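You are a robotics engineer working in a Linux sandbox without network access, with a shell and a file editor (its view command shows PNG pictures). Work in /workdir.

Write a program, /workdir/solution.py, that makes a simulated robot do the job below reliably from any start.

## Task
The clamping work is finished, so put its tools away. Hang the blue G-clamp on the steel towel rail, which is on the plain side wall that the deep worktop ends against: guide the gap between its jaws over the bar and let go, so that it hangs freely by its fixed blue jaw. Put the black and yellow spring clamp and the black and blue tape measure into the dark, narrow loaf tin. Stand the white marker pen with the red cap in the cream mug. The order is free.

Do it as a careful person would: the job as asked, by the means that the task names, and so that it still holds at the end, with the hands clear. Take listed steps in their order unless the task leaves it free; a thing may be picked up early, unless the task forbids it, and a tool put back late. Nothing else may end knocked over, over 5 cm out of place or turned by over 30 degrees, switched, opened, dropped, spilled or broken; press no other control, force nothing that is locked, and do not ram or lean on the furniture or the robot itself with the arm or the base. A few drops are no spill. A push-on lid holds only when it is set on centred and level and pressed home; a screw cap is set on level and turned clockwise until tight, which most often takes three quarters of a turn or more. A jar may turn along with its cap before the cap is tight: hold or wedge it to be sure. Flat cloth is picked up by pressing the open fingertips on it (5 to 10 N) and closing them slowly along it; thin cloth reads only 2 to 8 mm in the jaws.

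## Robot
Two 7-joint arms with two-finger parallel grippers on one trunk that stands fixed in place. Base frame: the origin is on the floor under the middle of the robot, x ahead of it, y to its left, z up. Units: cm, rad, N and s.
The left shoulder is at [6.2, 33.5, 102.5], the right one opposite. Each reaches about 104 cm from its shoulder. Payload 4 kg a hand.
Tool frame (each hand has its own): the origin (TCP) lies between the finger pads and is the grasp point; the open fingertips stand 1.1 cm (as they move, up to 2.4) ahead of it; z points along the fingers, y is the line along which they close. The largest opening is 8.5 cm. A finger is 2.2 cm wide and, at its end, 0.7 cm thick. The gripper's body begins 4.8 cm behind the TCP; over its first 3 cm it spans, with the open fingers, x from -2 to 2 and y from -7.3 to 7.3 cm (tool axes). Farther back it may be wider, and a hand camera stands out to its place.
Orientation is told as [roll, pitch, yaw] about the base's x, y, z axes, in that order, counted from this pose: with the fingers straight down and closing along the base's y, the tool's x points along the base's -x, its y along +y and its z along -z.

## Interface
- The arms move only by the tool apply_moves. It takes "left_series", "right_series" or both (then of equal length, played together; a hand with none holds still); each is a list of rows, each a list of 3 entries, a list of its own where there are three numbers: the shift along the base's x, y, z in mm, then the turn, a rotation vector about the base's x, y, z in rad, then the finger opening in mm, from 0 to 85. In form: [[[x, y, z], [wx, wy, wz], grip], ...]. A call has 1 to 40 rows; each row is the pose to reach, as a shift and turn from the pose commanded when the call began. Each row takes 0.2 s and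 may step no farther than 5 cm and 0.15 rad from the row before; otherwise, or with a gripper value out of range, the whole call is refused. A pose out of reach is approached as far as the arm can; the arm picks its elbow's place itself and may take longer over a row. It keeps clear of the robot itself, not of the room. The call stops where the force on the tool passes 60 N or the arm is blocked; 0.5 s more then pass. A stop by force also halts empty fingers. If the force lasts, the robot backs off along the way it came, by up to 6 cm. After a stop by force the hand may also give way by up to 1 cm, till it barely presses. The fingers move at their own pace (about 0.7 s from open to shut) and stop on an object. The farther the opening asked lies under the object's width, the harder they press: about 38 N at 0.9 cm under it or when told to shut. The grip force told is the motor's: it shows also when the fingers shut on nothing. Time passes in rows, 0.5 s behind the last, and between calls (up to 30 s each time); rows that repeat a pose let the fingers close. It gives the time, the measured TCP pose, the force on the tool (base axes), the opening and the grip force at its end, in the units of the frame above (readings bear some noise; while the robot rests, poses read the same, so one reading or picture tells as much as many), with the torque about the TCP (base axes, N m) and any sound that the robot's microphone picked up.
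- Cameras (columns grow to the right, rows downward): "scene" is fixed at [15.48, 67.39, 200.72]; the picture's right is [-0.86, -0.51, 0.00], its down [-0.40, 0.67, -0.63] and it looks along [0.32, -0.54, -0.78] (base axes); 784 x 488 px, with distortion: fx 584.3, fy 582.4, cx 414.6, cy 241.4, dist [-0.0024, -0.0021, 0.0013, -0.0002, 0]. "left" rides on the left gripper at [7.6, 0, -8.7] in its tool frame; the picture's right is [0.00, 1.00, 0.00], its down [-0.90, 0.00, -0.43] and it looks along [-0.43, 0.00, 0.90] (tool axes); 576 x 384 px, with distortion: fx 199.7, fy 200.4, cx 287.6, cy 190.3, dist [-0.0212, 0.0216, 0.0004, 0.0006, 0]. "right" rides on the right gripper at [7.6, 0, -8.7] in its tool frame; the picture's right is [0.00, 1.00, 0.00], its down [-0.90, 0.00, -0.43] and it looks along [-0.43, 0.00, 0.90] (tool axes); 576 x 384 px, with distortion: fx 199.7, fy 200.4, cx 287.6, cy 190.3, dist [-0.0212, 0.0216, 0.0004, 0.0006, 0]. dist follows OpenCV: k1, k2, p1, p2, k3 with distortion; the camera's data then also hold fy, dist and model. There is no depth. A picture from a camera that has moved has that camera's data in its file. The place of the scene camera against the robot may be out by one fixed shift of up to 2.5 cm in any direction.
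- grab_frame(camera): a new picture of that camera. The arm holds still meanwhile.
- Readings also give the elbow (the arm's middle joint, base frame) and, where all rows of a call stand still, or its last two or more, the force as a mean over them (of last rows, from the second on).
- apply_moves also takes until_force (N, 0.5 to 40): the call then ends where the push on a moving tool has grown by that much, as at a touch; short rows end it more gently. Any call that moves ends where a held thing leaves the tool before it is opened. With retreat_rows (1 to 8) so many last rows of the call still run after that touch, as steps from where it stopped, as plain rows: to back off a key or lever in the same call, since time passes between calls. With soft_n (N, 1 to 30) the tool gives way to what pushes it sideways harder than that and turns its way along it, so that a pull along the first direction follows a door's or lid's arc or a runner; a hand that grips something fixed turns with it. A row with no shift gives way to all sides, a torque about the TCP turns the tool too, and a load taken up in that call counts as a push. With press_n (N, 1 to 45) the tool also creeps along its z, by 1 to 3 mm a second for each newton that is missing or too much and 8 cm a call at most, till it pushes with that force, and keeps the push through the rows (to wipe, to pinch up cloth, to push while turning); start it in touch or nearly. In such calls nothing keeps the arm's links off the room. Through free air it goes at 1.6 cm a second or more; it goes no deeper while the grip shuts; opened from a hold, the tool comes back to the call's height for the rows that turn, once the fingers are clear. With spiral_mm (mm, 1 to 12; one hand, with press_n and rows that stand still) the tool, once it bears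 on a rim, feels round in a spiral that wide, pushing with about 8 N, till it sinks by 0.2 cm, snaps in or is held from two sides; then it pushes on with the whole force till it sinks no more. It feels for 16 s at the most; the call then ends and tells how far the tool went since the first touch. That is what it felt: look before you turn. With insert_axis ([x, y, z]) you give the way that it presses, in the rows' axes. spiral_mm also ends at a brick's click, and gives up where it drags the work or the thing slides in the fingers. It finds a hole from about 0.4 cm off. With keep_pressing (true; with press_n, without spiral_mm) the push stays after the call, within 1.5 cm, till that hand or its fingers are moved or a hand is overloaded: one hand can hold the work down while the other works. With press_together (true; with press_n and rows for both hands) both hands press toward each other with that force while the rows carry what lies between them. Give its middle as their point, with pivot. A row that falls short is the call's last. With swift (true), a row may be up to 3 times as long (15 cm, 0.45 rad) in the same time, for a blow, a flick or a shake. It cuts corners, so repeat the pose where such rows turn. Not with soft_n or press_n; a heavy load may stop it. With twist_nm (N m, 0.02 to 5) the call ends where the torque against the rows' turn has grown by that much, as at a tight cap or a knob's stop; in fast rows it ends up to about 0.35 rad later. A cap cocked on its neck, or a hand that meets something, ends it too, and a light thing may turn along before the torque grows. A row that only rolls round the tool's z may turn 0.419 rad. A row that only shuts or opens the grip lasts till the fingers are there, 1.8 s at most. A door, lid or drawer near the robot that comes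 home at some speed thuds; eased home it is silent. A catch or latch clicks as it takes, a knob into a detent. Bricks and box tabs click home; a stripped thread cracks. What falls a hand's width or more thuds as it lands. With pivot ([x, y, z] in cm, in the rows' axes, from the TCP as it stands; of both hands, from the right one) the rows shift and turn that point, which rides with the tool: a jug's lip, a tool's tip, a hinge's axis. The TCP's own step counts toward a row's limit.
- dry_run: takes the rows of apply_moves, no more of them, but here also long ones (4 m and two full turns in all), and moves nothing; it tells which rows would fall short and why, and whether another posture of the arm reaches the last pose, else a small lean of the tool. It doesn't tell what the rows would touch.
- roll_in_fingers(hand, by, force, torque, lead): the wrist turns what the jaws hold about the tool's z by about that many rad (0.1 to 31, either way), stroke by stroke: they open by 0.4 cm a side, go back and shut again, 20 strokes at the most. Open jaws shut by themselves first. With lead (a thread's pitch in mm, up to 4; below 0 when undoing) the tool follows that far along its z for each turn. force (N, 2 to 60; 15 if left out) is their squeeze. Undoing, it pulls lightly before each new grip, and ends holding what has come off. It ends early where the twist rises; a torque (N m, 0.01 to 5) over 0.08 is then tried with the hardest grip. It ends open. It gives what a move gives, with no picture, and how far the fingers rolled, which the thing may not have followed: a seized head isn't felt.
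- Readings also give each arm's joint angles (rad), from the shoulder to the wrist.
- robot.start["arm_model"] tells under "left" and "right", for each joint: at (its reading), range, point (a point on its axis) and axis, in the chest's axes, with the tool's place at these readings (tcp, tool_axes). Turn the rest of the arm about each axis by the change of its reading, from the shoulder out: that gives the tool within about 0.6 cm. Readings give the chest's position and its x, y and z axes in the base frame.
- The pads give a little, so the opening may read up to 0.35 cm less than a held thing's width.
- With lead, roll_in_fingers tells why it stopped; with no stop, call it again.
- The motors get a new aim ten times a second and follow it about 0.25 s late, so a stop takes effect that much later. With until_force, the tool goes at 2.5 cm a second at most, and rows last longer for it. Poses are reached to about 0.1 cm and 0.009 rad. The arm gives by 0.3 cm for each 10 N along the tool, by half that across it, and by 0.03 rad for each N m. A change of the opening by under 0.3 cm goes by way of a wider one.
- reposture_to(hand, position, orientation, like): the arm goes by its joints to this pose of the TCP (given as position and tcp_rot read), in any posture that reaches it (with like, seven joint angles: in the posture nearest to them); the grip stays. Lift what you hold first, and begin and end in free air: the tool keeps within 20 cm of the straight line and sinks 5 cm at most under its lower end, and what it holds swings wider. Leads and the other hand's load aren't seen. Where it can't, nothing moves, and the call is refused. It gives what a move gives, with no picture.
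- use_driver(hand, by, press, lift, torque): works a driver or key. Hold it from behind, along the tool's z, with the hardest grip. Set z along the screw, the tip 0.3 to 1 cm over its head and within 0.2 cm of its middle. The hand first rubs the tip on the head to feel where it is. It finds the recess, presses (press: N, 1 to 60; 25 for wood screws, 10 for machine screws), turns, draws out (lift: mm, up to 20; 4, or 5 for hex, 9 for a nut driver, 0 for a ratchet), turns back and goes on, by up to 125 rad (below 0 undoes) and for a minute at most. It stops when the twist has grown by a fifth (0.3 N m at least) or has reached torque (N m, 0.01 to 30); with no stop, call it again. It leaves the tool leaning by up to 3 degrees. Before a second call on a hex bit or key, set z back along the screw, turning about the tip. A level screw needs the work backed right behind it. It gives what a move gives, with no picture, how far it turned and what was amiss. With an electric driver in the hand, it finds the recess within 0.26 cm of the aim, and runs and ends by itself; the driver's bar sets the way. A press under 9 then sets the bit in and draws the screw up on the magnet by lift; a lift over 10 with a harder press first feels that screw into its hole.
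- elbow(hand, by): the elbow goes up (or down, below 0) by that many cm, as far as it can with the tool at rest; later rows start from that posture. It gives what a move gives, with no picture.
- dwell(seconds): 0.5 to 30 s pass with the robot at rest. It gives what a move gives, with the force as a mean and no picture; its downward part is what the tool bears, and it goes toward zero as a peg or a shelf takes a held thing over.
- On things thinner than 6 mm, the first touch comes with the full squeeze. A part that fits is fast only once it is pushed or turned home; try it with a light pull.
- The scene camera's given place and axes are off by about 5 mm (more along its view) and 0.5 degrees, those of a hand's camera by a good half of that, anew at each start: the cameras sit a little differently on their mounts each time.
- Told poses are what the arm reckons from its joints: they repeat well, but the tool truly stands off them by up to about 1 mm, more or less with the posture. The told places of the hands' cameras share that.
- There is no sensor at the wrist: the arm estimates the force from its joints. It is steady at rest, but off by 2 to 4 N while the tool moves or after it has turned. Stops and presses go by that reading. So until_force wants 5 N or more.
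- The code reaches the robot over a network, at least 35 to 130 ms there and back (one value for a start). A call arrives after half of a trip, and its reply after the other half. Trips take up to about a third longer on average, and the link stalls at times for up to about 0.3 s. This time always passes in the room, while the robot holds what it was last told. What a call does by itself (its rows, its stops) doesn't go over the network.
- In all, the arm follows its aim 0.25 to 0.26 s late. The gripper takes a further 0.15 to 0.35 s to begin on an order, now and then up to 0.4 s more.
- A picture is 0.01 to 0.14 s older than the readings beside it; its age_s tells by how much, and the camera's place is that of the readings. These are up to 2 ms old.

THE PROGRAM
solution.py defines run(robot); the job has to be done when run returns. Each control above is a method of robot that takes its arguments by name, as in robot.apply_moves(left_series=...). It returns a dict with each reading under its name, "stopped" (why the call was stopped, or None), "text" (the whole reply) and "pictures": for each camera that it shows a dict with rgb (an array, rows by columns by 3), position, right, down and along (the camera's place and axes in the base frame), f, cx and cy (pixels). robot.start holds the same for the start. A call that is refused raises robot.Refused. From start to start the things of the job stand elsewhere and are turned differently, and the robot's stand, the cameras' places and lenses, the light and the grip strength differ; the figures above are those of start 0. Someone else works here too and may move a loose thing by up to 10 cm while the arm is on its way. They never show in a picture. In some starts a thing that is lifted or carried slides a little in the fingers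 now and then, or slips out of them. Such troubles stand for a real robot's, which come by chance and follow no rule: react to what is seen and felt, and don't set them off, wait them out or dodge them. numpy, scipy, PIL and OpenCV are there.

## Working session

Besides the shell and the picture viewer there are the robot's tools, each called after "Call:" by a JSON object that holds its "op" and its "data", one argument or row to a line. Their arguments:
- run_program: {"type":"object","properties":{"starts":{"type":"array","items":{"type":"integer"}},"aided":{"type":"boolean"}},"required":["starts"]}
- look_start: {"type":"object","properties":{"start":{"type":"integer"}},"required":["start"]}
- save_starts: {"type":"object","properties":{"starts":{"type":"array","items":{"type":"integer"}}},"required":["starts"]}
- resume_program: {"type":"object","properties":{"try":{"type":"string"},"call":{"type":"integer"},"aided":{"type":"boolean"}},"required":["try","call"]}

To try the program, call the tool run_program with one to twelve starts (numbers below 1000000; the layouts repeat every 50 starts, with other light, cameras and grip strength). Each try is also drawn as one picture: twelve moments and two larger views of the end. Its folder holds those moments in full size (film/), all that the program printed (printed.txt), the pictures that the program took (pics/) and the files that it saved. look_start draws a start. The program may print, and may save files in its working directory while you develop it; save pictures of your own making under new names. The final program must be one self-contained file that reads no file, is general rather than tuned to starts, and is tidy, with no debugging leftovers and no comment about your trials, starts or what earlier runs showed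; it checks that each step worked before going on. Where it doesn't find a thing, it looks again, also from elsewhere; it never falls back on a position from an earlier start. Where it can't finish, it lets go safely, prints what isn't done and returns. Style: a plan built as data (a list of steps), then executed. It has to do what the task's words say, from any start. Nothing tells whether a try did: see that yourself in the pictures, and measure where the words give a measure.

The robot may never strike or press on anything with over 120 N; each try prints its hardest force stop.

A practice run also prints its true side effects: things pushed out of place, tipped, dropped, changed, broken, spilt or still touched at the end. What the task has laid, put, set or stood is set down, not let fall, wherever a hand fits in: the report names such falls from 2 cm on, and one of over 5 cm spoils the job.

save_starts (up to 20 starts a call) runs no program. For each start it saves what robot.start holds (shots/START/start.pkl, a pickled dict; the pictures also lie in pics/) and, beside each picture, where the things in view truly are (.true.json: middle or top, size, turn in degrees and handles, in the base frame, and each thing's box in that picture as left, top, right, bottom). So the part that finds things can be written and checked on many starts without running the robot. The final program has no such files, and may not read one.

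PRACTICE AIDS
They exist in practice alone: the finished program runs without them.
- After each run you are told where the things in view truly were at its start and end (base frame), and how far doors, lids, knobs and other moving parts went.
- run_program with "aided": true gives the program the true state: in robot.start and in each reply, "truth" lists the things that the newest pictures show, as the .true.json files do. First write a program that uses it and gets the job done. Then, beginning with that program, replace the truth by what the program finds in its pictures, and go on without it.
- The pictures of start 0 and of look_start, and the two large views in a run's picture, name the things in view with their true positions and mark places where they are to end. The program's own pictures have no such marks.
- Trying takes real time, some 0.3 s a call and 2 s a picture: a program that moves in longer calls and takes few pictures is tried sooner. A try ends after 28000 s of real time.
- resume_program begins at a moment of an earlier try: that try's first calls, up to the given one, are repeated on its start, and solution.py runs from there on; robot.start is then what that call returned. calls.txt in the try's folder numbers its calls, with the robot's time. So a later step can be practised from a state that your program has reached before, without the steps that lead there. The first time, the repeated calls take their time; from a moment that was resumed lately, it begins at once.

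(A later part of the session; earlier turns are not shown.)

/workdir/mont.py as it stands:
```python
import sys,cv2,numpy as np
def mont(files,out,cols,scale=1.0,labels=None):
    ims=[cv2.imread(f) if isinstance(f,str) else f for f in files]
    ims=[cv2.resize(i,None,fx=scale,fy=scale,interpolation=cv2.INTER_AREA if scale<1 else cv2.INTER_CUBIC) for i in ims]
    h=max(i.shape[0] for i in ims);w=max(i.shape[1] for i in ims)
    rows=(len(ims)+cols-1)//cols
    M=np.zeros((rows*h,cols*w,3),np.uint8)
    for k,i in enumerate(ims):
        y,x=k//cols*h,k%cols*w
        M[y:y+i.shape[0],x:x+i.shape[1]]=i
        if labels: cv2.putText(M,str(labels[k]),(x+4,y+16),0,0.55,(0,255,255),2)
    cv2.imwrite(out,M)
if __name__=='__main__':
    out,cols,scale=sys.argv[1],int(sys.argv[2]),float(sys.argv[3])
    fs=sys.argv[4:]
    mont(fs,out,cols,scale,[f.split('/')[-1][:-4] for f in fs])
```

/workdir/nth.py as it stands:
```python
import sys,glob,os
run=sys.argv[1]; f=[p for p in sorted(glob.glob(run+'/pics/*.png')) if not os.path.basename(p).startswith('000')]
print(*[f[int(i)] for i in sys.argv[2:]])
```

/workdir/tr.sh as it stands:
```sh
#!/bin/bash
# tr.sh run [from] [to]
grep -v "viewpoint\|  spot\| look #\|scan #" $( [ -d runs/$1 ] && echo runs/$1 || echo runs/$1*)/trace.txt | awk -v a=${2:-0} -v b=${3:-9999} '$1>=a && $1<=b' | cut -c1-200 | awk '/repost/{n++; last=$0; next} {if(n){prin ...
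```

```bash
cd /workdir && cat src/j_job.py
```

```text
# ------------------------------------------------------------------ the job

TOUCH = 9.0
DRAG_FORCE = 22.0
ATTEMPTS = 5
# From how far the rail is looked at in turn, and from which sides until one view bears out its place.
RAIL_LOOKS = [(48, [(0, 0.8, 0.6), (0.4, 1, 0.3), (-0.4, 1, 0.5)]),
              (34, [(0.3, 1, 0.1), (-0.3, 1, 0.4), (0.3, 0.7, 0.8)]),
              (32, [(-0.3, 0.5, 1), (0.3, 0.7, 0.8), (-0.3, 0.8, 0.7)])]
HOME_LOOKS = {RAIL: [(0.8, 1, 0.3), (-0.8, 1, 0.3)], TIN: [(0, 0, 1), (0.3, 0.2, 1)], MUG: [(0.4, 0, 1), (-0.4, 0, 1)]}
# How far beyond its reckoned place of rest a load is lowered, and how far before it a touch is taken for that place.
LANDINGS = {RAIL: (1.5, 1.3), TIN: (0.7, 1.5), MUG: (1.2, 2.5), SPARE_PLACE: (2.0, 5.0)}
SQUARE = np.array([(x, y, 0) for x in (-1, 0, 1) for y in (-1, 0, 1)], float)


class Job:
    """Carries out the steps of the plan."""

    def __init__(self, robot):
        self.rig, self.scene = Rig(robot), Scene()
        self.planner, self.eyes = Planner(self.rig, self.scene), Eyes(self.rig, self.scene)
        self.ways_out = {hand: [] for hand in HANDS}
        self.rough, self.landings = {}, []

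    def carry_out(self, step):
        """Tries a step until it works, and tells whether it did."""
        for _ in range(ATTEMPTS):
            try:
                for hand in HANDS:
                    self.withdraw(hand)
                step.action(self, *step.subjects)
                return True
            except Exception as setback:
                print(f"{step.title}: {setback}")
                if isinstance(setback, Dropped):
                    self.scene.last_seen[setback.name] = setback.pose
                if isinstance(setback, DeadEnd):
                    break
        return False

    # Moving

    def is_near(self, stroke):
        distance, angle = apart(self.rig.tool(stroke.hand), stroke.keys[0])
        return distance < 4 and angle < 0.25 and abs(self.rig.joints(stroke.hand) - stroke.posture).max() < 0.4

    def go(self, stroke):
        """Brings a hand to the beginning of a stroke."""
        if self.is_near(stroke):
            if max(np.array(apart(self.rig.tool(stroke.hand), stroke.keys[0])) * [1, 15]) > 0.3:
                self.rig.slide(stroke.hand, stroke.keys[:1])
            return
        route = self.planner.route(stroke.hand, stroke.posture)
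        if route is None:
            raise Blocked(f"no free way was found for the {stroke.hand} arm")
        self.rig.swing(stroke.hand, route, stroke.keys[0])

    def park(self, hand):
        """Parks an arm, and first the other one if that is in its way."""
        try:
            self.go(self.planner.parked[hand])
        except Blocked:
            self.go(self.planner.parked[other(hand)])
            self.go(self.planner.parked[hand])

    def open_free_hands(self):
        for hand in HANDS:
            if hand not in self.rig.loads:
                self.rig.set_grip(hand, WIDE_OPEN)

    def feel(self, hand, pose, leeway=0.5, step=1.0, touch=TOUCH):
        """Moves in where it may touch, noting the way out; a touch is welcome only within leeway of the pose."""
        self.ways_out[hand].insert(0, self.rig.tool(hand))
        touched = self.rig.slide(hand, [pose], step, touch)
        short = apart(self.rig.tool(hand), pose)[0]
        if touched and short > leeway:
            raise Setback(f"the {hand} hand met something {short:.1f} cm before its aim")
        return touched

    def withdraw(self, hand):
        """Takes a hand's way out; if that is cut short, its end is kept for one more try."""
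        way = self.ways_out[hand]
        if way:
            self.ways_out[hand] = way[1:][-1:]
            self.rig.slide(hand, way, step=1.5)
            self.ways_out[hand] = []

    def view(self, points, distance, direction, leeway=np.pi, **options):
        """Takes a picture of the points with the hand that is best placed for it, an empty one if possible."""
        self.open_free_hands()
        strokes = [self.planner.viewpoint(hand, points, distance, direction, leeway) for hand in HANDS]
        burdens = {hand: 0.8 + 0.4 * self.rig.weight(hand) for hand in self.rig.loads}
        stroke = min(filter(None, strokes), key=lambda stroke: stroke.cost + burdens.get(stroke.hand, 0), default=None)
        if stroke:
            self.go(stroke)
            return self.rig.look(stroke.hand, **options)

    # Finding things

    def survey(self):
        """Gets a rough idea of the room from the scene camera, with the arms in two places."""
        for _ in range(2):
            picture = self.rig.look("scene")
            self.eyes.scan(picture, WITHIN_REACH)
            if self.scene.rail is None:
                self.eyes.add_rail_view(picture, afresh=True)
            self.stand_clear()
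        self.rough = dict(self.scene.poses)

    def look_round(self):
        """Seeks the rail with the hands' cameras, from the middle of the room outward."""
        for heading in np.radians([-60, -110, -20, 60, 110, 20]):
            outward = turn(Z, heading)
            points = carry(shift(30, 0, 110) @ outward @ shift(55 * X), 15 * SQUARE)
            picture = self.view(points, 55, 0.8 * Z - outward[:3, 0], masking_loads=True)
            if picture and self.eyes.add_rail_view(picture, afresh=True):
                return
        raise Setback("the rail was not seen in any direction")

    def see_rail(self, distance, direction, afresh):
        """Whether a hand's view bears out the place of the rail, which it also refines."""
        direction = self.scene.rail[:3, :3] @ direction
        picture = self.view(self.scene.landmarks(RAIL), distance, direction, masking_loads=True)
        return picture is not None and self.eyes.add_rail_view(picture, afresh)

    def locate_rail(self):
        """Fixes the rail from three views; a hand goes nearer only on a view that bore out where it is."""
        if not self.eyes.rail_views:
            self.look_round()
        for good, (distance, directions) in enumerate(RAIL_LOOKS):
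            if not any(self.see_rail(distance, direction, afresh=good < 2) for direction in directions):
                self.eyes.rail_views = []
                raise Setback("the hands' cameras did not bear out the place of the rail")
        self.scene.doubted.discard(RAIL)

    def locate(self, name):
        """Fixes a resting thing from above, searching for it if it is not where it was thought to be."""
        if name == RAIL:
            return self.locate_rail()
        self.scene.decoys, places = [], self.scene.search_places(name)
        for looks in range(12):
            if name not in self.scene.poses and (looks == 0 or self.scene.decoys):
                self.eyes.scan(self.rig.look("scene"), WITHIN_REACH)
            if name in self.scene.poses:
                place, picture = self.scene.poses[name][:2, 3], self.view(self.scene.landmarks(name), 32, Z, leeway=0.6)
                if picture is None or self.eyes.spot(name, picture).match < SURE:
                    self.scene.forget(name)
            else:
                place = places.pop(0)
                picture = self.view(np.r_[place, WORKTOP] + 12 * SQUARE, 42, Z)
            if picture:
                self.eyes.scan(picture, place + 28 * SQUARE[:, :2])
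                fixed = self.eyes.refresh(picture, whole=max(0.85 - 0.08 * looks, 0.55))
                if name in fixed and self.identify(name, picture):
                    return
        raise DeadEnd(f"the {name} was not found")

    def identify(self, name, picture):
        """Whether what a picture shows from above is the thing; if that is unproven, a look from the side decides."""
        if name in self.scene.unproven:
            pose = self.scene.poses[name]
            side = pose[:3, 1] * [1, 1, 0] * -np.sign(pose[:2, 1] @ pose[:2, 3])
            second = self.view(self.scene.landmarks(name), 32, side + Z, leeway=0.5)
            if self.eyes.is_genuine(name, [picture, second or picture]):
                self.scene.prove(name)
            else:
                self.scene.forget(name)
        return name in self.scene.poses

    def make_sure_of(self, name):
        if name in self.scene.doubted or (name in SHAPES and name not in self.scene.poses):
            self.locate(name)

    def check_place(self, name, pictures, tolerance):
        """Makes sure that a thing still rests where it did, with the scene camera if the pictures do not show it."""
        stays = self.eyes.confirm(name, pictures, tolerance)
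        if stays is None:
            stays = self.eyes.confirm(name, [self.rig.look("scene")], 2.2)
        if stays is False:
            self.scene.doubted.add(name)
            raise Setback(f"the {name} is no longer where it was")

    def locate_things(self):
        """Fixes every thing with a hand's camera, and learns from that how far the scene camera is out."""
        for name in sorted(SEEK_ORDER, key=lambda name: (name not in self.scene.poses, name != TIN)):
            self.make_sure_of(name)
            errors = [self.scene.poses[each][:3, 3] - pose[:3, 3] for each, pose in self.rough.items()
                      if each in self.scene.poses and each not in self.scene.doubted]
            if len(errors) > 2:
                self.rig.scene_shift = np.median(errors, axis=0) * [1, 1, 0]
        if self.scene.rail is not None:
            self.scene.outline_bench()

    # Taking hold

    def hover(self, name, home, moves):
        """Brings a hand over a thing and looks, until the planned stroke fits what it sees."""
        for _ in range(4):
            stroke, load = self.planner.approach(name, home, moves)
            planned = self.scene.poses[name]
            self.park(other(stroke.hand))
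            self.go(stroke)
            picture = self.rig.look(stroke.hand)
            self.eyes.refresh(picture, reach=35)
            sighting = self.eyes.spot(name, picture, CLEAR_LEAD)
            if sighting.match < SURE or sighting.visible < 0.5:
                self.locate(name)
                continue
            self.scene.move(name, sighting.pose)
            bound = slice(None if load else 4)
            stroke.keys[bound] = sighting.pose @ inverse(planned) @ stroke.keys[bound]
            if displacement(SHAPES[name], planned, sighting.pose) < 2 and self.planner.still_clear(stroke, name):
                return stroke, load
        raise Setback(f"the {name} was never where the hand had aimed")

    def pinch(self, stroke, name):
        """Shuts the fingers, and opens them again if they do not stop at the thing's width."""
        self.rig.set_grip(stroke.hand, 0.0)
        width = self.rig.opening(stroke.hand)
        if not -0.75 < width - stroke.width < 0.6:
            self.rig.set_grip(stroke.hand, stroke.opening)
            raise Setback(f"the fingers shut to {width:.1f} cm where the {name} should be {stroke.width:.1f} cm wide")
        return width

    def fetch(self, name, home):
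        """Picks a thing up from the worktop, after sliding it to a better place if need be."""
        for moves in range(8):
            self.make_sure_of(name)
            self.scene.doubted.add(name)
            self.open_free_hands()
            stroke, load = self.hover(name, home, moves)
            self.rig.set_grip(stroke.hand, stroke.opening)
            self.feel(stroke.hand, stroke.keys[1])
            self.check_place(name, [self.rig.look(stroke.hand)], 1.0)
            if load:
                return self.lift(stroke, load)
            self.slide_thing(stroke, name)
        raise DeadEnd(f"the {name} could not be slid within easy reach")

    def slide_thing(self, stroke, name):
        """Pinches a thing, or hooks it with the shut fingers, and slides it along the worktop."""
        hand, (_, _, start, *way, _) = stroke.hand, stroke.keys
        self.scene.doubted.add(name)
        self.feel(hand, start, leeway=0.7, step=0.4)
        if stroke.opening:
            self.pinch(stroke, name)
        try:
            for pose in way:
                if self.rig.slide(hand, [pose], 1.0, DRAG_FORCE):
                    break
        finally:
            pose = self.scene.taken_from[name] = self.scene.poses[name]
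            self.scene.move(name, shift((start - way[0])[2, 3] * Z) @ self.rig.tool(hand) @ inverse(start) @ pose)
            tool = self.rig.tool(hand)
            self.ways_out[hand] = [shift(4 * Z) @ tool, self.planner.above(hand, tool[None])[0]]
            self.rig.set_grip(hand, stroke.opening)
        self.withdraw(hand)

    def lift(self, stroke, load):
        """Pinches a thing and raises it; it is laid down again if it turns in the fingers."""
        name, hand, (_, _, grasp, *rising, high) = load.name, stroke.hand, stroke.keys
        self.planner.tried_holds[name].append((load.pose, stroke.width))
        self.feel(hand, grasp, leeway=0.7, step=0.4)
        width = self.pinch(stroke, name)
        self.scene.taken_from[name] = self.scene.poses.pop(name)
        self.rig.loads[hand] = load
        self.ways_out[hand] = [high]
        self.rig.slide(hand, rising, step=1.0)
        if abs(self.rig.opening(hand) - width) > 0.45:
            self.rig.slide(hand, rising[::-1] + [grasp], 1.0, TOUCH)
            del self.rig.loads[hand]
            self.rig.set_grip(hand, stroke.opening)
            raise Setback(f"the {name} turned in the fingers and was laid down again")
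        self.withdraw(hand)

    def hand_over(self, giving, taking, load):
        """Passes a thing to the other hand, for a grasp that suits its home."""
        giver, taker = giving.hand, taking.hand
        name, planned = load.name, taking.keys[1] @ load.pose
        self.open_free_hands()
        self.go(giving)
        self.go(taking)
        self.eyes.fit_load(giver, [self.rig.look(hand) for hand in HANDS])
        if displacement(SHAPES[name], planned, self.rig.held(giver)) > 3:
            raise Setback(f"the {name} has shifted in the fingers")
        before, grasp = self.rig.held(giver) @ inverse(planned) @ taking.keys
        self.rig.set_grip(taker, taking.opening)
        self.feel(taker, before)
        self.feel(taker, grasp, leeway=0.8)
        self.pinch(taking, name)
        self.rig.loads = {taker: load}
        self.ways_out = {taker: [], giver: [giving.keys[1]]}
        self.rig.set_grip(giver, giving.opening)
        self.withdraw(giver)

    # Putting down

    def plan_delivery(self, home):
        """The stroke that takes the load home, after passing it between the hands where that is better."""
        for passes_left in (2, 1, 0):
            hand, = self.rig.loads
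            self.park(other(hand))
            self.eyes.fit_load(hand, [self.rig.look(hand)])
            stroke = self.planner.place(hand, home)
            limit = stroke.cost if stroke else np.inf
            worth_trying = passes_left and limit > HANDOVER_COST + 1.5
            passing = self.planner.handover(hand, home, limit, last=passes_left == 1) if worth_trying else None
            if not passing:
                break
            self.hand_over(*passing)
        if not stroke:
            raise DeadEnd(f"the {hand} hand has no way to the {home} in this grasp")
        return stroke

    def post_watcher(self, stroke, home):
        """Has the free hand look across the plane in which the load can slip, at the load and its home."""
        watcher, load = other(stroke.hand), self.rig.loads[stroke.hand]
        points = np.vstack([carry(self.rig.held(stroke.hand), SHAPES[load.name].middles[::2]),
                            self.scene.landmarks(home)])
        across = stroke.keys[0][:3, 1] * [1, 1, 0]
        across *= np.sign(across @ (self.rig.arms[watcher].shoulder - points.mean(axis=0)))
        self.open_free_hands()
        post = self.planner.viewpoint(watcher, points, 36, across + 0.9 * Z, beside=stroke)
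        if post:
            self.go(post)

    def line_up(self, stroke, home):
        """Brings the load before its home and corrects its aim by what the cameras show there."""
        hand = stroke.hand
        self.go(stroke)
        if home in SHAPES:
            self.post_watcher(stroke, home)
        for _ in range(4):
            pictures = [self.rig.look(each) for each in HANDS]
            self.eyes.fit_load(hand, pictures)
            if home in SHAPES:
                self.check_place(home, pictures, 1.2)
            stroke = self.planner.place(hand, home, stroke)
            if not stroke:
                raise Setback(f"the {hand} hand has no way to the {home} any more")
            arrived = self.is_near(stroke)
            self.go(stroke)
            if arrived:
                return stroke
        raise Setback("the load kept shifting in the fingers")

    def let_go(self, stroke, home):
        """Lowers the load until it is borne, opens the fingers and draws the hand back."""
        hand, (_, entry, low, rest, back, away) = stroke.hand, stroke.keys
        name, (beyond, early) = self.rig.loads[hand].name, LANDINGS[home]
        early += 0.6 * self.landings.count(name) * (home != RAIL)
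        self.landings.append(name)
        self.scene.doubted.add(home)
        self.feel(hand, entry)
        self.feel(hand, low)
        borne = self.feel(hand, shift(-beyond * Z) @ rest, leeway=beyond + early, step=0.2, touch=6.0)
        if home == RAIL and not borne:
            raise Setback("the rail did not take the clamp's weight")
        if home in SHAPES:
            self.check_place(home, [self.rig.look(each) for each in HANDS], 2.0)
        self.scene.doubted.discard(home)
        self.scene.poses[name] = self.scene.last_seen[name] = self.rig.held(hand)
        self.scene.homes[name] = home
        del self.rig.loads[hand]
        self.ways_out[hand] = [self.rig.tool(hand) @ inverse(rest) @ back, away]
        self.rig.set_grip(hand, stroke.opening)
        self.withdraw(hand)

    def deliver(self, home):
        self.let_go(self.line_up(self.plan_delivery(home), home), home)

    def is_home(self, name, home):
        """Looks whether a thing that was last seen near its home is there, from a second side if need be."""
        frame = self.scene.rail if home == RAIL else self.scene.poses[home]
        last = self.scene.last_seen.get(name)
        if last is not None and cdist([last[:2, 3]], self.scene.landmarks(home)[:, :2]).min() < 11:
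            for direction in HOME_LOOKS[home]:
                points = self.scene.landmarks(name if home == RAIL and name in self.scene.poses else home)
                picture = self.view(points, 30, frame[:3, :3] @ direction)
                if self.eyes.at_home(name, home, picture or self.rig.look("scene")):
                    return True
        self.scene.forget(name)
        return False

    # The steps of the plan

    def put_away(self, name, home):
        self.make_sure_of(home)
        if not self.rig.loads:
            resting = name in self.scene.poses and name not in self.scene.homes and not self.scene.lies_in(name, home)
            if not resting and self.is_home(name, home):
                return
            self.fetch(name, home)
        self.deliver(home)
        if not self.is_home(name, home):
            raise Setback(f"the pictures do not show the {name} at the {home}")

    def empty_hands(self):
        """Sets down what is still held, where it was taken from."""
        for name in [load.name for load in self.rig.loads.values()]:
            self.deliver(SPARE_PLACE)
            self.scene.forget(name)

    def stand_clear(self):
        for hand in HANDS:
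            self.park(hand)


@dataclass
class Step:
    title: str
    action: callable
    subjects: tuple = ()


PLAN = [
    Step("survey the room", Job.survey),
    Step("locate the towel rail", Job.locate_rail),
    Step("locate the things on the worktop", Job.locate_things),
    Step("put the spring clamp into the loaf tin", Job.put_away, (SPRING_CLAMP, TIN)),
    Step("put the tape measure into the loaf tin", Job.put_away, (TAPE, TIN)),
    Step("stand the marker pen in the mug", Job.put_away, (MARKER, MUG)),
    Step("hang the G-clamp on the towel rail", Job.put_away, (G_CLAMP, RAIL)),
    Step("take the hands clear", Job.stand_clear),
]
LET_GO_SAFELY = Step("set down what is held", Job.empty_hands)


def run(robot):
    job, waiting = Job(robot), PLAN
    for _ in range(3):
        failed = []
        for step in waiting:
            if not job.carry_out(step):
                failed.append(step)
                if not job.carry_out(LET_GO_SAFELY):
                    undone = [LET_GO_SAFELY] + waiting[waiting.index(step):]
                    print("Not done:", "; ".join(each.title for each in undone))
                    return
        if not failed:
            print("All the tools are put away.")
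            return
        waiting = [step for step in PLAN if step in failed or step is PLAN[-1]]
    print("Not done:", "; ".join(step.title for step in failed))
```

```bash
cd /workdir && cat src/i_eyes.py; cat tin409.py; cat trl.py | head -50; cat mkres.py
```

```text
# ------------------------------------------------------------ keeping watch

SEEK_ORDER = [G_CLAMP, MUG, SPRING_CLAMP, TAPE, TIN, MARKER]
SURE = 0.45
LIKELY, UNMISTAKABLE = 0.92, 1.22
CLEAR_LEAD = 0.35
NEAREST_LOOK = {TIN: 23.0}


class Eyes:
    """Brings the scene and the loads up to date from pictures."""

    def __init__(self, rig, scene):
        self.rig, self.scene = rig, scene
        self.rail_views = []

    def others(self, name):
        held = [(SHAPES[load.name], self.rig.held(hand)) for hand, load in self.rig.loads.items() if load.name != name]
        return self.scene.others(name) + held

    def expected(self, name, picture):
        """How well a picture bears out the pose in which a thing is thought to rest."""
        pose = self.scene.poses[name]
        return close_patch(picture, SHAPES[name], pose, self.others(name)).judge(pose)

    def spot(self, name, picture, lead=0.05):
        """The match for a resting thing where it is thought to be, unless one nearby is better by the lead."""
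        shape, pose, others = SHAPES[name], self.scene.poses[name], self.others(name)
        there, near = settle(shape, picture, pose, others), seek(shape, picture, [pose[:2, 3]], 13, others)
        if name in self.scene.taken_from and name not in self.scene.unproven:
            there, near = (prop_up(shape, picture, each, others) for each in (there, near))
        merely_cut_off = 0.3 < there.visible < near.visible - 0.15 and there.match > near.match
        return near if near.pose is not None and near.rank > there.rank + lead and not merely_cut_off else there

    def scan(self, picture, places):
        """Seeks the things that are missing around the places, and fits them again among their neighbours."""
        held = [load.name for load in self.rig.loads.values()]
        missing = [name for name in SEEK_ORDER if name not in self.scene.poses and name not in held]
        for name in missing * 2:
            if name in self.scene.poses:
                sighting = settle(SHAPES[name], picture, self.scene.poses[name], self.others(name))
            else:
                sighting = seek(SHAPES[name], picture, places, 16, self.others(name), allowed=self.scene.is_plausible)
            if sighting.merit > SURE:
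                self.scene.find(name, sighting.pose)

    def refresh(self, picture, reach=50, whole=0.85):
        """Fixes the loose things that a hand's camera sees whole and from above, and tells their names.

        whole is the share that has to show of a thing in doubt. A poorer view counts only where it shows that a
        thing has been moved.
        """
        fixed = []
        for name in [name for name in SEEK_ORDER if name in self.scene.poses and name not in self.scene.homes]:
            pose = self.scene.poses[name]
            line = picture.eye - carry(pose, SHAPES[name].centre[None])[0]
            if not NEAREST_LOOK.get(name, 0) < np.linalg.norm(line) < reach:
                continue
            sighting, needed = self.spot(name, picture), whole if name in self.scene.doubted else 0.96
            if sighting.merit < SURE:
                continue
            moved = (displacement(SHAPES[name], pose, sighting.pose) > 3
                     and sighting.refutes(self.expected(name, picture)))
            if sighting.visible > needed and unit(line)[2] > 0.74:
                self.scene.move(name, sighting.pose)
                if name not in self.scene.unproven or sighting.likeness > UNMISTAKABLE:
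                    self.scene.prove(name)
                fixed.append(name)
            elif moved:
                self.scene.move(name, sighting.pose)
                self.scene.doubted.add(name)
        return fixed

    def is_genuine(self, name, pictures):
        """Whether views from different sides agree on what rests at a place, as they would not for a look-alike."""
        shape, pose = SHAPES[name], self.scene.poses[name]
        sightings = [settle(shape, picture, pose, self.others(name)) for picture in pictures]
        sightings = [each if displacement(shape, pose, each.pose) < 3 else self.expected(name, picture)
                     for each, picture in zip(sightings, pictures)]
        return np.mean([each.likeness for each in sightings if each.visible > 0.5] or [0]) > LIKELY

    def confirm(self, name, pictures, tolerance):
        """Whether a resting thing is where it is thought to be; None if no picture shows that place well."""
        pose = self.scene.poses[name]
        views = [(self.expected(name, picture), picture) for picture in pictures
                 if np.linalg.norm(picture.eye - pose[:3, 3]) > NEAREST_LOOK.get(name, 0)]
        expected, picture = max(views, key=lambda view: view[0].visible, default=(Sighting(), None))
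        if expected.visible < 0.55:
            return None
        sighting = self.spot(name, picture, CLEAR_LEAD)
        offset = (sighting.pose - pose)[:3, 3]
        across = np.linalg.norm(np.cross(offset, unit(picture.eye - pose[:3, 3])))
        stays = max(across, np.linalg.norm(offset) / 2.5) < tolerance or sighting.rank < expected.rank + 0.1
        return bool(stays and sighting.match > 0.3)

    def fit_load(self, hand, pictures):
        """Finds how a held thing sits in the fingers.

        It can slide and turn between the pads; a heavy one can also twist them.
        """
        load, tool = self.rig.loads[hand], self.rig.tool(hand)
        shape, believed = SHAPES[load.name], self.rig.held(hand)
        pads = tool @ shift(0, 0, fingertip(self.rig.opening(hand)) - 0.8)
        turns, freedoms = turn(Y, np.radians([0, -15, 15, -35, 35, -60, 60, -90, 90])), [0, 2, 4]
        if shape.weight > 3:
            turns, freedoms = np.concatenate([turns, turn(X, np.radians([-20, 20, -45, 45, -80, 80]))]), [0, 2, 4, 3, 5]
        seeds = pads @ turns @ inverse(pads) @ believed
        patches = [close_patch(picture, shape, seeds[:3], self.others(load.name)) for picture in pictures]

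        def score(pose):
            slip, angle = apart(inverse(pads) @ pose @ inverse(believed) @ pads, np.eye(4))
            return sum(patch.fit(pose) for patch in patches) - shape.radius * (0.08 * slip ** 2 + 0.5 * angle ** 2)

        fits = np.array([polish(score, seed, pads, freedoms[:4]) for seed in seeds] + [believed])
        room = clearance(fits, shape.balls, [Cluster(carry_balls(tool, HAND_BODY))])
        pose = max(fits[room > min(room[-1], 0) - 1.5], key=score)
        pose = polish(score, pose, pads, freedoms, step=0.4)
        if score(pose) > score(believed) + 0.1 * shape.radius:
            load.pose = inverse(tool) @ pose

    def add_rail_view(self, picture, afresh):
        """Fits the rail to this and the earlier views, and tells whether this one bears it out."""
        views = self.rail_views + [RailView(picture)]
        results = [fit_rail(views, self.scene.rail)] if self.scene.rail is not None else []
        if afresh:
            joints = [self.rig.arms[hand].chain(self.rig.joints(hand))[0] for hand in HANDS]
            results.append(find_rail(views, np.vstack(joints + [pose[:3, 3] for pose in self.scene.poses.values()])))
        pose, supports = max(results, key=lambda result: sum(result[1]))
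        if supports[-1] > SURE:
            near = [view for view in views if np.linalg.norm(view.picture.eye - pose[:3, 3]) < 75]
            self.rail_views = near[-4:] if len(near) > 1 else views
            self.scene.rail = pose
            self.scene.outline_bench()
        return supports[-1] > SURE

    def at_home(self, name, home, picture):
        """Whether a picture shows the thing at home; if so, its pose there is noted."""
        self.refresh(picture)
        shape, others = SHAPES[name], self.others(name)
        if home == TIN:
            sighting = seek(shape, picture, [self.scene.poses[TIN][:2, 3]], 10, others, WORKTOP + TIN_FLOOR)
            tin = SHAPES[TIN].parts[0].box.at(self.scene.poses[TIN])
            inside = sighting.pose is not None and tin.distance(carry(sighting.pose, shape.middles)).max() < 1
        else:
            seeds = self.scene.settled_poses(name, home)
            patch = close_patch(picture, shape, seeds, others)
            seed = max(seeds, key=patch.fit)
            patch = close_patch(picture, shape, seed, others)
            sighting = patch.judge(polish(lambda pose: patch.fit(pose) - 0.2 * displacement(shape, seed, pose) ** 2,
                                          seed, seed, list(range(6)), step=0.4))
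            inside = displacement(shape, seed, sighting.pose) < 4
        if not (inside and sighting.merit > 0.25):
            return False
        self.scene.poses[name], self.scene.homes[name] = sighting.pose, home
        return True
from lib import *
import pickle, warnings; warnings.simplefilter("ignore")
from tp1 import Fake, setq, lean
def restore(run,i,when='before'):
    recs=pickle.load(open(run+'/recs.pkl','rb')); st=pickle.load(open(run+'/start.pkl','rb')); S=recs[i][when]
    rig=Rig(Fake(st)); rig.readings.update(S['readings']); sc=Scene(); sc.poses=dict(S['poses']); sc.homes=dict(S['homes']); sc.rail=S['rail']
    first=[r['after'] for r in recs if 'after' in r and len(r['after']['poses'])==6 and not r['after']['loads'] and not r['after']['homes']]
    sc.taken_from={n:first[-1]['poses'][n] for n in sc.homes}; sc.last_seen=dict(sc.poses)
    P,T=sc.poses,sc.taken_from; sc.poses=dict(first[-1]['poses']); sc.outline_bench(); sc.poses=P
    return rig,sc,Planner(rig,sc),recs
if __name__=='__main__':
    rig,sc,pl,recs=restore('runs/042_start409',31)
    print('bench',sc.bench[:3,3],sc.bench[:3,0],'lane',sc.lane)
    for n,P in sc.poses.items(): print(n,(inverse(sc.bench)@P)[:3,3])
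    print('inward',sc.inward(MARKER))
    st,G=pl.pick(MARKER,MUG); print(st.cost,G.bite); print(st.keys[:,:3,3]); print(st.keys[2])
    for k in range(6): print(k,clearance(shift(2.5*Z)@shift(k*sc.bench[:3,0])@st.keys[6][None],HAND_BODY,sc.solids(MARKER),2.0))
    L,H=pl._liftings(MARKER); h='left'; o=pl._pick_options(h,MARKER,L,H); c,_=pl._rate(h,o,sc.solids(MARKER),np.arange(len(H.costs)))
    for i in np.argsort(c)[:12]: print('c%.2f base%.2f bite%.2f lean%d'%(c[i],H.costs[i],H.bites[i],lean(L[i,0])),H.tools[i][:3,3],L[i,0][:3,2],o.keys(np.array([i]))[0,-2,:3,3]-L[i,0][:3,3], pl._homeward(h,MARKER,MUG,H[[i]],False))
from lib import *
import warnings, glob, json, re; warnings.simplefilter("ignore")
from tp1 import Fake, setq
from PIL import Image
def pic(path):
    d=json.load(open(path+'.json')); d['rgb']=np.array(Image.open(path+'.png').convert('RGB')); return d
def err(P,T):
    if P is None: return 'None'
    E=inverse(T)@P
    return '(%5.1f %5.1f %5.1f y%4d)'%(*E[:3,3],np.degrees(yaw_of(E)))
class Replay(Fake):
    def grab_frame(s,camera): return {"pictures":{camera:s.next}}
def replay(run,verbose=True):
    s=int(re.search(r'start(\d+)',run).group(1)); d,T=load(s%50); truth=true_pose('towel rail',T)
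    rb=Replay(d); rig=Rig(rb); sc=Scene(); eyes=Eyes(rig,sc); out=[]
    files=sorted(f[:-4] for f in glob.glob(run+'/pics/*.png') if not os.path.basename(f).startswith('000'))
    k=0
    for f in files[:5]:
        cam=f.split('_')[-1]; rb.next=pic(f)
        if cam=='scene':
            if k==1: [setq(rig,h,PARKED) for h in HANDS]
            p=rig.look('scene'); eyes.scan(p,WITHIN_REACH) if k==0 else None
            ok=eyes.add_rail_view(p,afresh=True) if sc.rail is None else '-'
        else:
            C=np.eye(4); C[:3,:3]=np.array([rb.next['right'],rb.next['down'],rb.next['along']]).T; C[:3,3]=rb.next['position']
            tool=C@inverse(CAMERA_IN_TOOL); arm=rig.arms[cam]; Q=arm.postures(tool[None])[0]; q=Q[6]; q=arm.follow(q,tool,8)[0]; setq(rig,cam,q)
            p=rig.look(cam); ok=eyes.add_rail_view(p,afresh=k<4)
        k+=1
        out.append('%s %s %s d%d'%(cam[0],str(ok)[0],err(sc.rail,truth),np.linalg.norm(p.eye-truth[:3,3])))
    print(os.path.basename(run),*out,sep=' | ',flush=True)
if __name__=='__main__':
    for r in sys.argv[1:]: replay(r)
# mkres.py RUN rec when exp.py  -> builds solution.py that resumes with the state of a record and runs experiment(job)
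import sys,pickle,glob,base64,subprocess
d=sorted(glob.glob(f'runs/{sys.argv[1]}') or glob.glob(f'runs/{sys.argv[1]}*'))[-1]; recs=pickle.load(open(d+'/recs.pkl','rb')); st=recs[int(sys.argv[2])][sys.argv[3]]; start=pickle.load(open(d+'/start.pkl','rb'))
blob=base64.b64encode(pickle.dumps((start,st))).decode()
open('/tmp/res.py','w').write(open(sys.argv[4]).read()+f'''
import base64 as _b64
def _run(robot):
    start, st = _pickle.loads(_b64.b64decode("{blob}"))
    now = dict(robot.start); robot.start = start
    job = Job(robot); rig = job.rig
    rig.readings.update(st["readings"]); rig.readings.update(now)
    job.scene.poses = dict(st["poses"]); job.scene.last_seen = dict(st["poses"]); job.scene.homes = dict(st["homes"]); rig.scene_shift = st["shift"]
    if st["rail"] is not None: job.scene.rail = st["rail"]; job.scene.outline_bench()
    rig.loads = {{h: Load(n, P.copy(), st.get('bites',{{}}).get(h,0.8)) for h, (n, P) in st["loads"].items()}}
    for h in HANDS: rig.grips[h] = 0.0 if h in rig.loads else WIDE_OPEN
    experiment(job)
''')
print(subprocess.run(['./build.sh','dev','/tmp/res.py'],capture_output=True,text=True))
```

```bash
cd /workdir && cp -r src src_042 && python nth.py runs/042_start407 11 14 && ./tr.sh 042_start407 2>/dev/null | head -70; tail -20 runs/042_start407/printed.txt
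```

```text
runs/042_start407/pics/064_left.png runs/042_start407/pics/072_left.png
 0.0 1 ===== survey the room
 0.0 12 rail #0s True (59.1 -34.8 111.9 y45) [0.61]
 32.1 12 repost r (30.9 -32.9 130.6 y91) w8.50/0 F [-1. 1. 1.] x7
 32.1 12 ===== True
 32.1 12 ===== locate the towel rail
 36.4 12 repost l (44.5 -13.9 132.9 y-175) w8.50/0 F [ 2. -0. -1.] x2
 36.4 12 rail #2l True (59.2 -37.5 109.9 y46) [0.55 0.73]
 72.3 43 repost l (53.0 -18.6 116.3 y136) w8.50/0 F [7. 0. 3.] x2
 72.3 43 rail #3l True (59.3 -37.8 109.8 y46) [0.56 0.73 0.63]
 75.6 44 repost r (47.7 -38.1 124.7 y51) w8.50/0 F [-0. -1. 2.] x1
 75.6 44 rail #4r True (59.1 -36.7 109.8 y44) [0.74 0.64 0.53]
 75.6 44 ===== True
 75.6 44 ===== locate the things on the worktop
 102.3 49 repost l (40.2 47.5 110.6 y-69) w8.50/0 F [-0. -2. -3.] x10
 102.3 51 ===== True
 102.3 51 ===== put the spring clamp into the loaf tin
 102.3 65 best grasp spring clamp left c5.5 lean24 w1.5
 102.3 65 PICK spring clamp left c5.5 lean24 w1.5 at[-2.2 2.7 0.2] z[ 0.4 -0.09 -0.91] y[-0.22 -0.97 0. ] bite0.87
 134.5 66 repost l (40.6 38.9 104.7 y142) w8.50/0 F [ 2. -2. -1.] x7
 137.2 67 mv l (40.6 38.9 104.7 y142) w3.57/0 F [ 2. -1. -2.] 
 140.8 67 mv l (41.8 37.6 97.3 y142) w3.57/0 F [-0. -1. 1.] 
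 140.8 67 confirm #10l spring clamp True
 144.3 67 mv l (40.5 39.4 92.8 y142) w3.57/0 F [-0. 1. -1.] 
 145.9 67 mv l (40.5 39.3 92.8 y141) w1.59/20 F [ 0. -0. -1.] 
 148.1 67 mv l (40.6 39.4 96.3 y142) w1.59/21 F [-0. 1. 0.] 
 151.5 67 mv l (40.5 39.3 104.8 y142) w2.01/0 F [-0. 2. 1.] 
 151.5 67 !!!!! put the spring clamp into the loaf tin: the spring clamp left the fingers
 153.5 67 mv l (40.5 39.3 104.8 y142) w8.49/0 F [-0. 2. 0.] 
 155.6 67 repost l (44.8 55.1 114.9 y160) w8.49/0 F [-1. -0. 2.] x1
 155.6 69 at_home #11l spring clamp False None (41.5 47.8 91.7 y-11) m0.24 v0.31 o-0.09
 159.8 69 repost l (40.4 60.4 113.4 y-168) w8.49/0 F [1. 1. 4.] x1
 159.8 70 at_home #12l spring clamp False None (44.3 46.5 91.7 y92) m-0.02 v0.28 o-0.09
 263.5 109 repost r (65.6 -24.7 119.2 y5) w8.50/0 F [-2. 0. -0.] x26
 263.5 109 !!!!! put the spring clamp into the loaf tin: the spring clamp was not found
 263.5 109 ===== False
 263.5 109 ===== set down what is held
 263.5 109 ===== True
 263.5 109 ===== put the tape measure into the loaf tin
 263.5 115 best grasp tape measure left c3.9 lean12 w3.5
 263.5 115 PICK tape measure left c3.9 lean12 w3.5 at[-0.1 -0. 1.1] z[-0.21 -0. -0.98] y[-0. 1. 0.] bite1.59
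 283.7 116 repost l (27.0 52.0 107.9 y156) w8.49/0 F [-0. 1. 1.] x5
 283.7 122 best grasp tape measure left c3.1 lean0 w3.5
 283.7 122 PICK tape measure left c3.1 lean0 w3.5 at[0. 0. 1.1] z[ 0. 0. -1.] y[-0. 1. 0.] bite1.50
 291.1 122 mv l (27.1 52.2 107.9 y152) w8.49/0 F [-1. 1. -0.] 
 294.1 123 mv l (27.2 52.2 107.9 y152) w5.49/0 F [-1. 1. -0.] 
 297.6 123 mv l (27.2 52.3 100.9 y158) w5.49/0 F [0. 0. 2.] 
 297.6 123 confirm #28l tape measure True
 302.1 123 mv l (27.2 52.4 96.0 y158) w5.49/0 F [ 1. -0. -1.] 
 303.7 123 mv l (27.1 52.4 96.0 y158) w3.21/20 F [ 1. 1. -0.] 
 306.2 123 mv l (29.1 54.6 99.5 y158) w3.21/21 F [ 1. -1. -4.] 
 308.0 123 mv l (29.1 54.6 107.9 y158) w3.21/20 F [-0. -0. -5.] 
 308.0 124 fit_load #29l d0.75 at[-0.3 -0. 0.8] z[ 0.11 0. -0.99] y[-0. 1. 0.]
 308.0 126 PLACE loaf tin left c1.1 lean6 w3.2 (37.5 59.7 93.6 y-45)
 320.8 127 repost r (43.4 34.3 111.7 y-170) w8.50/0 F [ 2. -0. 3.] x5
 320.8 127 fit_load #30l #31r d0.83 at[ 0.4 -0. 0.9] z[ 0.05 0. -1. ] y[0. 1. 0.]
 320.8 128 confirm #30l #31r loaf tin True
 320.8 129 PLACE loaf tin left c0.0 lean3 w3.2 (37.5 59.7 93.6 y-45)
 323.9 129 mv l (37.8 59.5 108.0 y134) w3.21/21 F [ 0. 1. -4.] 
 326.1 129 mv l (37.8 59.5 104.0 y134) w3.21/21 F [-2. -2. -3.] 
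 328.1 129 mv l (37.7 59.4 100.4 y134) w3.21/21 F [ 1. 2. -2.] 
 333.2 129 dwell after: stopped in row 23 (left hand): the force on the tool changed by as much as was asked; the commanded pose now lies on the row's line, as far along as the tool got
 334.6 129 mv l (37.7 59.6 96.6 y134) w3.21/20 F [ 0. -1. -4.] 
 334.6 129 confirm #32l #33r loaf tin True
 336.4 129 mv l (37.7 59.6 96.6 y134) w5.28/0 F [ 1. -1. -1.] 
 339.4 129 mv l (37.5 59.6 113.0 y134) w5.28/0 F [-0. -1. -1.] 
 341.0 129 mv l (37.5 59.6 113.0 y134) w8.50/0 F [-1. -0. -1.] 
 343.1 130 repost l (45.5 51.9 120.5 y103) w8.50/0 F [-1. -2. -1.] x1
 343.1 130 at_home #34l tape measure True (37.8 59.5 93.7 y-45) (38.2 56.2 93.7 y59) m0.57 v0.62 o0.11
 343.1 130 ===== True
 343.1 130 ===== stand the marker pen in the mug
put the spring clamp into the loaf tin: the spring clamp left the fingers
put the spring clamp into the loaf tin: the spring clamp was not found
hang the G-clamp on the towel rail: the right hand has no way to the towel rail any more
put the spring clamp into the loaf tin: cannot reshape array of size 0 into shape (0)
put the spring clamp into the loaf tin: cannot reshape array of size 0 into shape (0)
put the spring clamp into the loaf tin: cannot reshape array of size 0 into shape (0)
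put the spring clamp into the loaf tin: cannot reshape array of size 0 into shape (0)
put the spring clamp into the loaf tin: cannot reshape array of size 0 into shape (0)
put the spring clamp into the loaf tin: cannot reshape array of size 0 into shape (0)
put the spring clamp into the loaf tin: cannot reshape array of size 0 into shape (0)
put the spring clamp into the loaf tin: cannot reshape array of size 0 into shape (0)
put the spring clamp into the loaf tin: cannot reshape array of size 0 into shape (0)
put the spring clamp into the loaf tin: cannot reshape array of size 0 into shape (0)
Not done: put the spring clamp into the loaf tin
sim time 720 pictures 71
```

```bash
cd /workdir && python mont.py view/a.png 2 1.3 runs/042_start407/pics/064_left.png runs/042_start407/pics/072_left.png; ls runs/042_start407 runs/042_start407/pics | head -120 | tr '\n' ' '; cat lib.py; grep -n "spring" runs/042_start407/*.json runs/042_start407/*.txt 2>/dev/null | grep -v trace | head
```

```text
runs/042_start407: calls.txt film film.png pics printed.txt recs.pkl solution.py start.pkl trace.txt  runs/042_start407/pics: 000_left.json 000_left.png 000_right.json 000_right.png 000_scene.json 000_scene.png 001_scene.json 001_scene.png 012_scene.json 012_scene.png 015_left.json 015_left.png 019_left.json 019_left.png 022_right.json 022_right.png 027_left.json 027_left.png 031_left.json 031_left.png 036_left.json 036_left.png 040_left.json 040_left.png 051_left.json 051_left.png 055_left.json 055_left.png 064_left.json 064_left.png 067_left.json 067_left.png 068_scene.json 068_scene.png 072_left.json 072_left.png 075_left.json 075_left.png 078_left.json 078_left.png 081_left.json 081_left.png 085_left.json 085_left.png 090_left.json 090_left.png 093_right.json 093_right.png 097_left.json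 097_left.png 099_left.json 099_left.png 104_left.json 104_left.png 110_left.json 110_left.png 113_right.json 113_right.png 120_left.json 120_left.png 123_left.json 123_left.png 126_left.json 126_left.png 132_left.json 132_left.png 138_left.json 138_left.png 139_right.json 139_right.png 146_left.json 146_left.png 147_right.json 147_right.png 152_left.json 152_left.png 159_left.json 159_left.png 162_left.json 162_left.png 168_left.json 168_left.png 176_left.json 176_left.png 177_right.json 177_right.png 183_left.json 183_left.png 185_right.json 185_right.png 190_left.json 190_left.png 199_left.json 199_left.png 202_left.json 202_left.png 208_left.json 208_left.png 221_left.json 221_left.png 222_right.json 222_right.png 233_right.json 233_right.png 240_left.json 240_left.png 241_right.json 241_right.png import glob,time,sys
for f in sorted(glob.glob('/workdir/src/*.py')): exec(compile(open(f).read(),f,'exec'))
from dev import *
from mont import mont
np.set_printoptions(precision=2,suppress=True,linewidth=200)
def toolpose(d,h):
    P=shift(d[h+'_position']); P[:3,:3]=Rotation.from_euler('xyz',d[h+'_tcp_rot']).as_matrix(); return P@FINGERS_DOWN
def arms_of(d): return {h:Arm(d['arm_model'][h],np.array(d['chest position'])) for h in HANDS}
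def balls_of(d,arms): return np.vstack([np.vstack([arms[h].balls(np.array(d[h+'_joint angles'])),carry_balls(toolpose(d,h),hand_outline(d[h+'_gripper_width']))]) for h in HANDS])
def overlay(c,items,k=2,cover=None):
    c=dict(c); c.update(f=c['f']*k,fy=c['fy']*k,cx=c['cx']*k+(k-1)/2,cy=c['cy']*k+(k-1)/2); im=cv2.resize(c['rgb'][...,::-1],None,fx=k,fy=k,interpolation=cv2.INTER_CUBIC)
    for n,P,col in items:
        S=SHAPES[n]; L=np.zeros(im.shape[:2],np.uint8); W=carry(P,S.corners)
        if ((W-c['position'])@c['along']).min()<1: continue
        uv=np.clip(proj(c,W),-5000,5000); dep=np.linalg.norm(carry(P,S.middles)-c['position'],axis=1)
        for i in np.argsort(-dep):
            cl=S.parts[i].colour
            cv2.fillConvexPoly(L,cv2.convexHull((uv[S.spans[i]:S.spans[i+1]]*16).astype(np.int32)),1+S.colours.index(cl.split()[-1]) if cl else 9,shift=4)
        im[cv2.morphologyEx(L,cv2.MORPH_GRADIENT,np.ones((2,2)))>0]=col
    if cover is not None:
        L=cv2.resize((cover<900).astype(np.uint8),im.shape[1::-1],interpolation=0); im[cv2.morphologyEx(L,cv2.MORPH_GRADIENT,np.ones((2,2)))>0]=(255,0,255)
    return im
def perr(n,P,Q):
    a=np.degrees(apart(P,Q)[1])
    if SHAPES[n].symmetric: a=min(a,180-a)
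    return P[:2,3]-Q[:2,3],a
runs/042_start407/printed.txt:1:put the spring clamp into the loaf tin: the spring clamp left the fingers
runs/042_start407/printed.txt:2:put the spring clamp into the loaf tin: the spring clamp was not found
runs/042_start407/printed.txt:4:put the spring clamp into the loaf tin: cannot reshape array of size 0 into shape (0)
runs/042_start407/printed.txt:5:put the spring clamp into the loaf tin: cannot reshape array of size 0 into shape (0)
runs/042_start407/printed.txt:6:put the spring clamp into the loaf tin: cannot reshape array of size 0 into shape (0)
runs/042_start407/printed.txt:7:put the spring clamp into the loaf tin: cannot reshape array of size 0 into shape (0)
runs/042_start407/printed.txt:8:put the spring clamp into the loaf tin: cannot reshape array of size 0 into shape (0)
runs/042_start407/printed.txt:9:put the spring clamp into the loaf tin: cannot reshape array of size 0 into shape (0)
runs/042_start407/printed.txt:10:put the spring clamp into the loaf tin: cannot reshape array of size 0 into shape (0)
runs/042_start407/printed.txt:11:put the spring clamp into the loaf tin: cannot reshape array of size 0 into shape (0)
```

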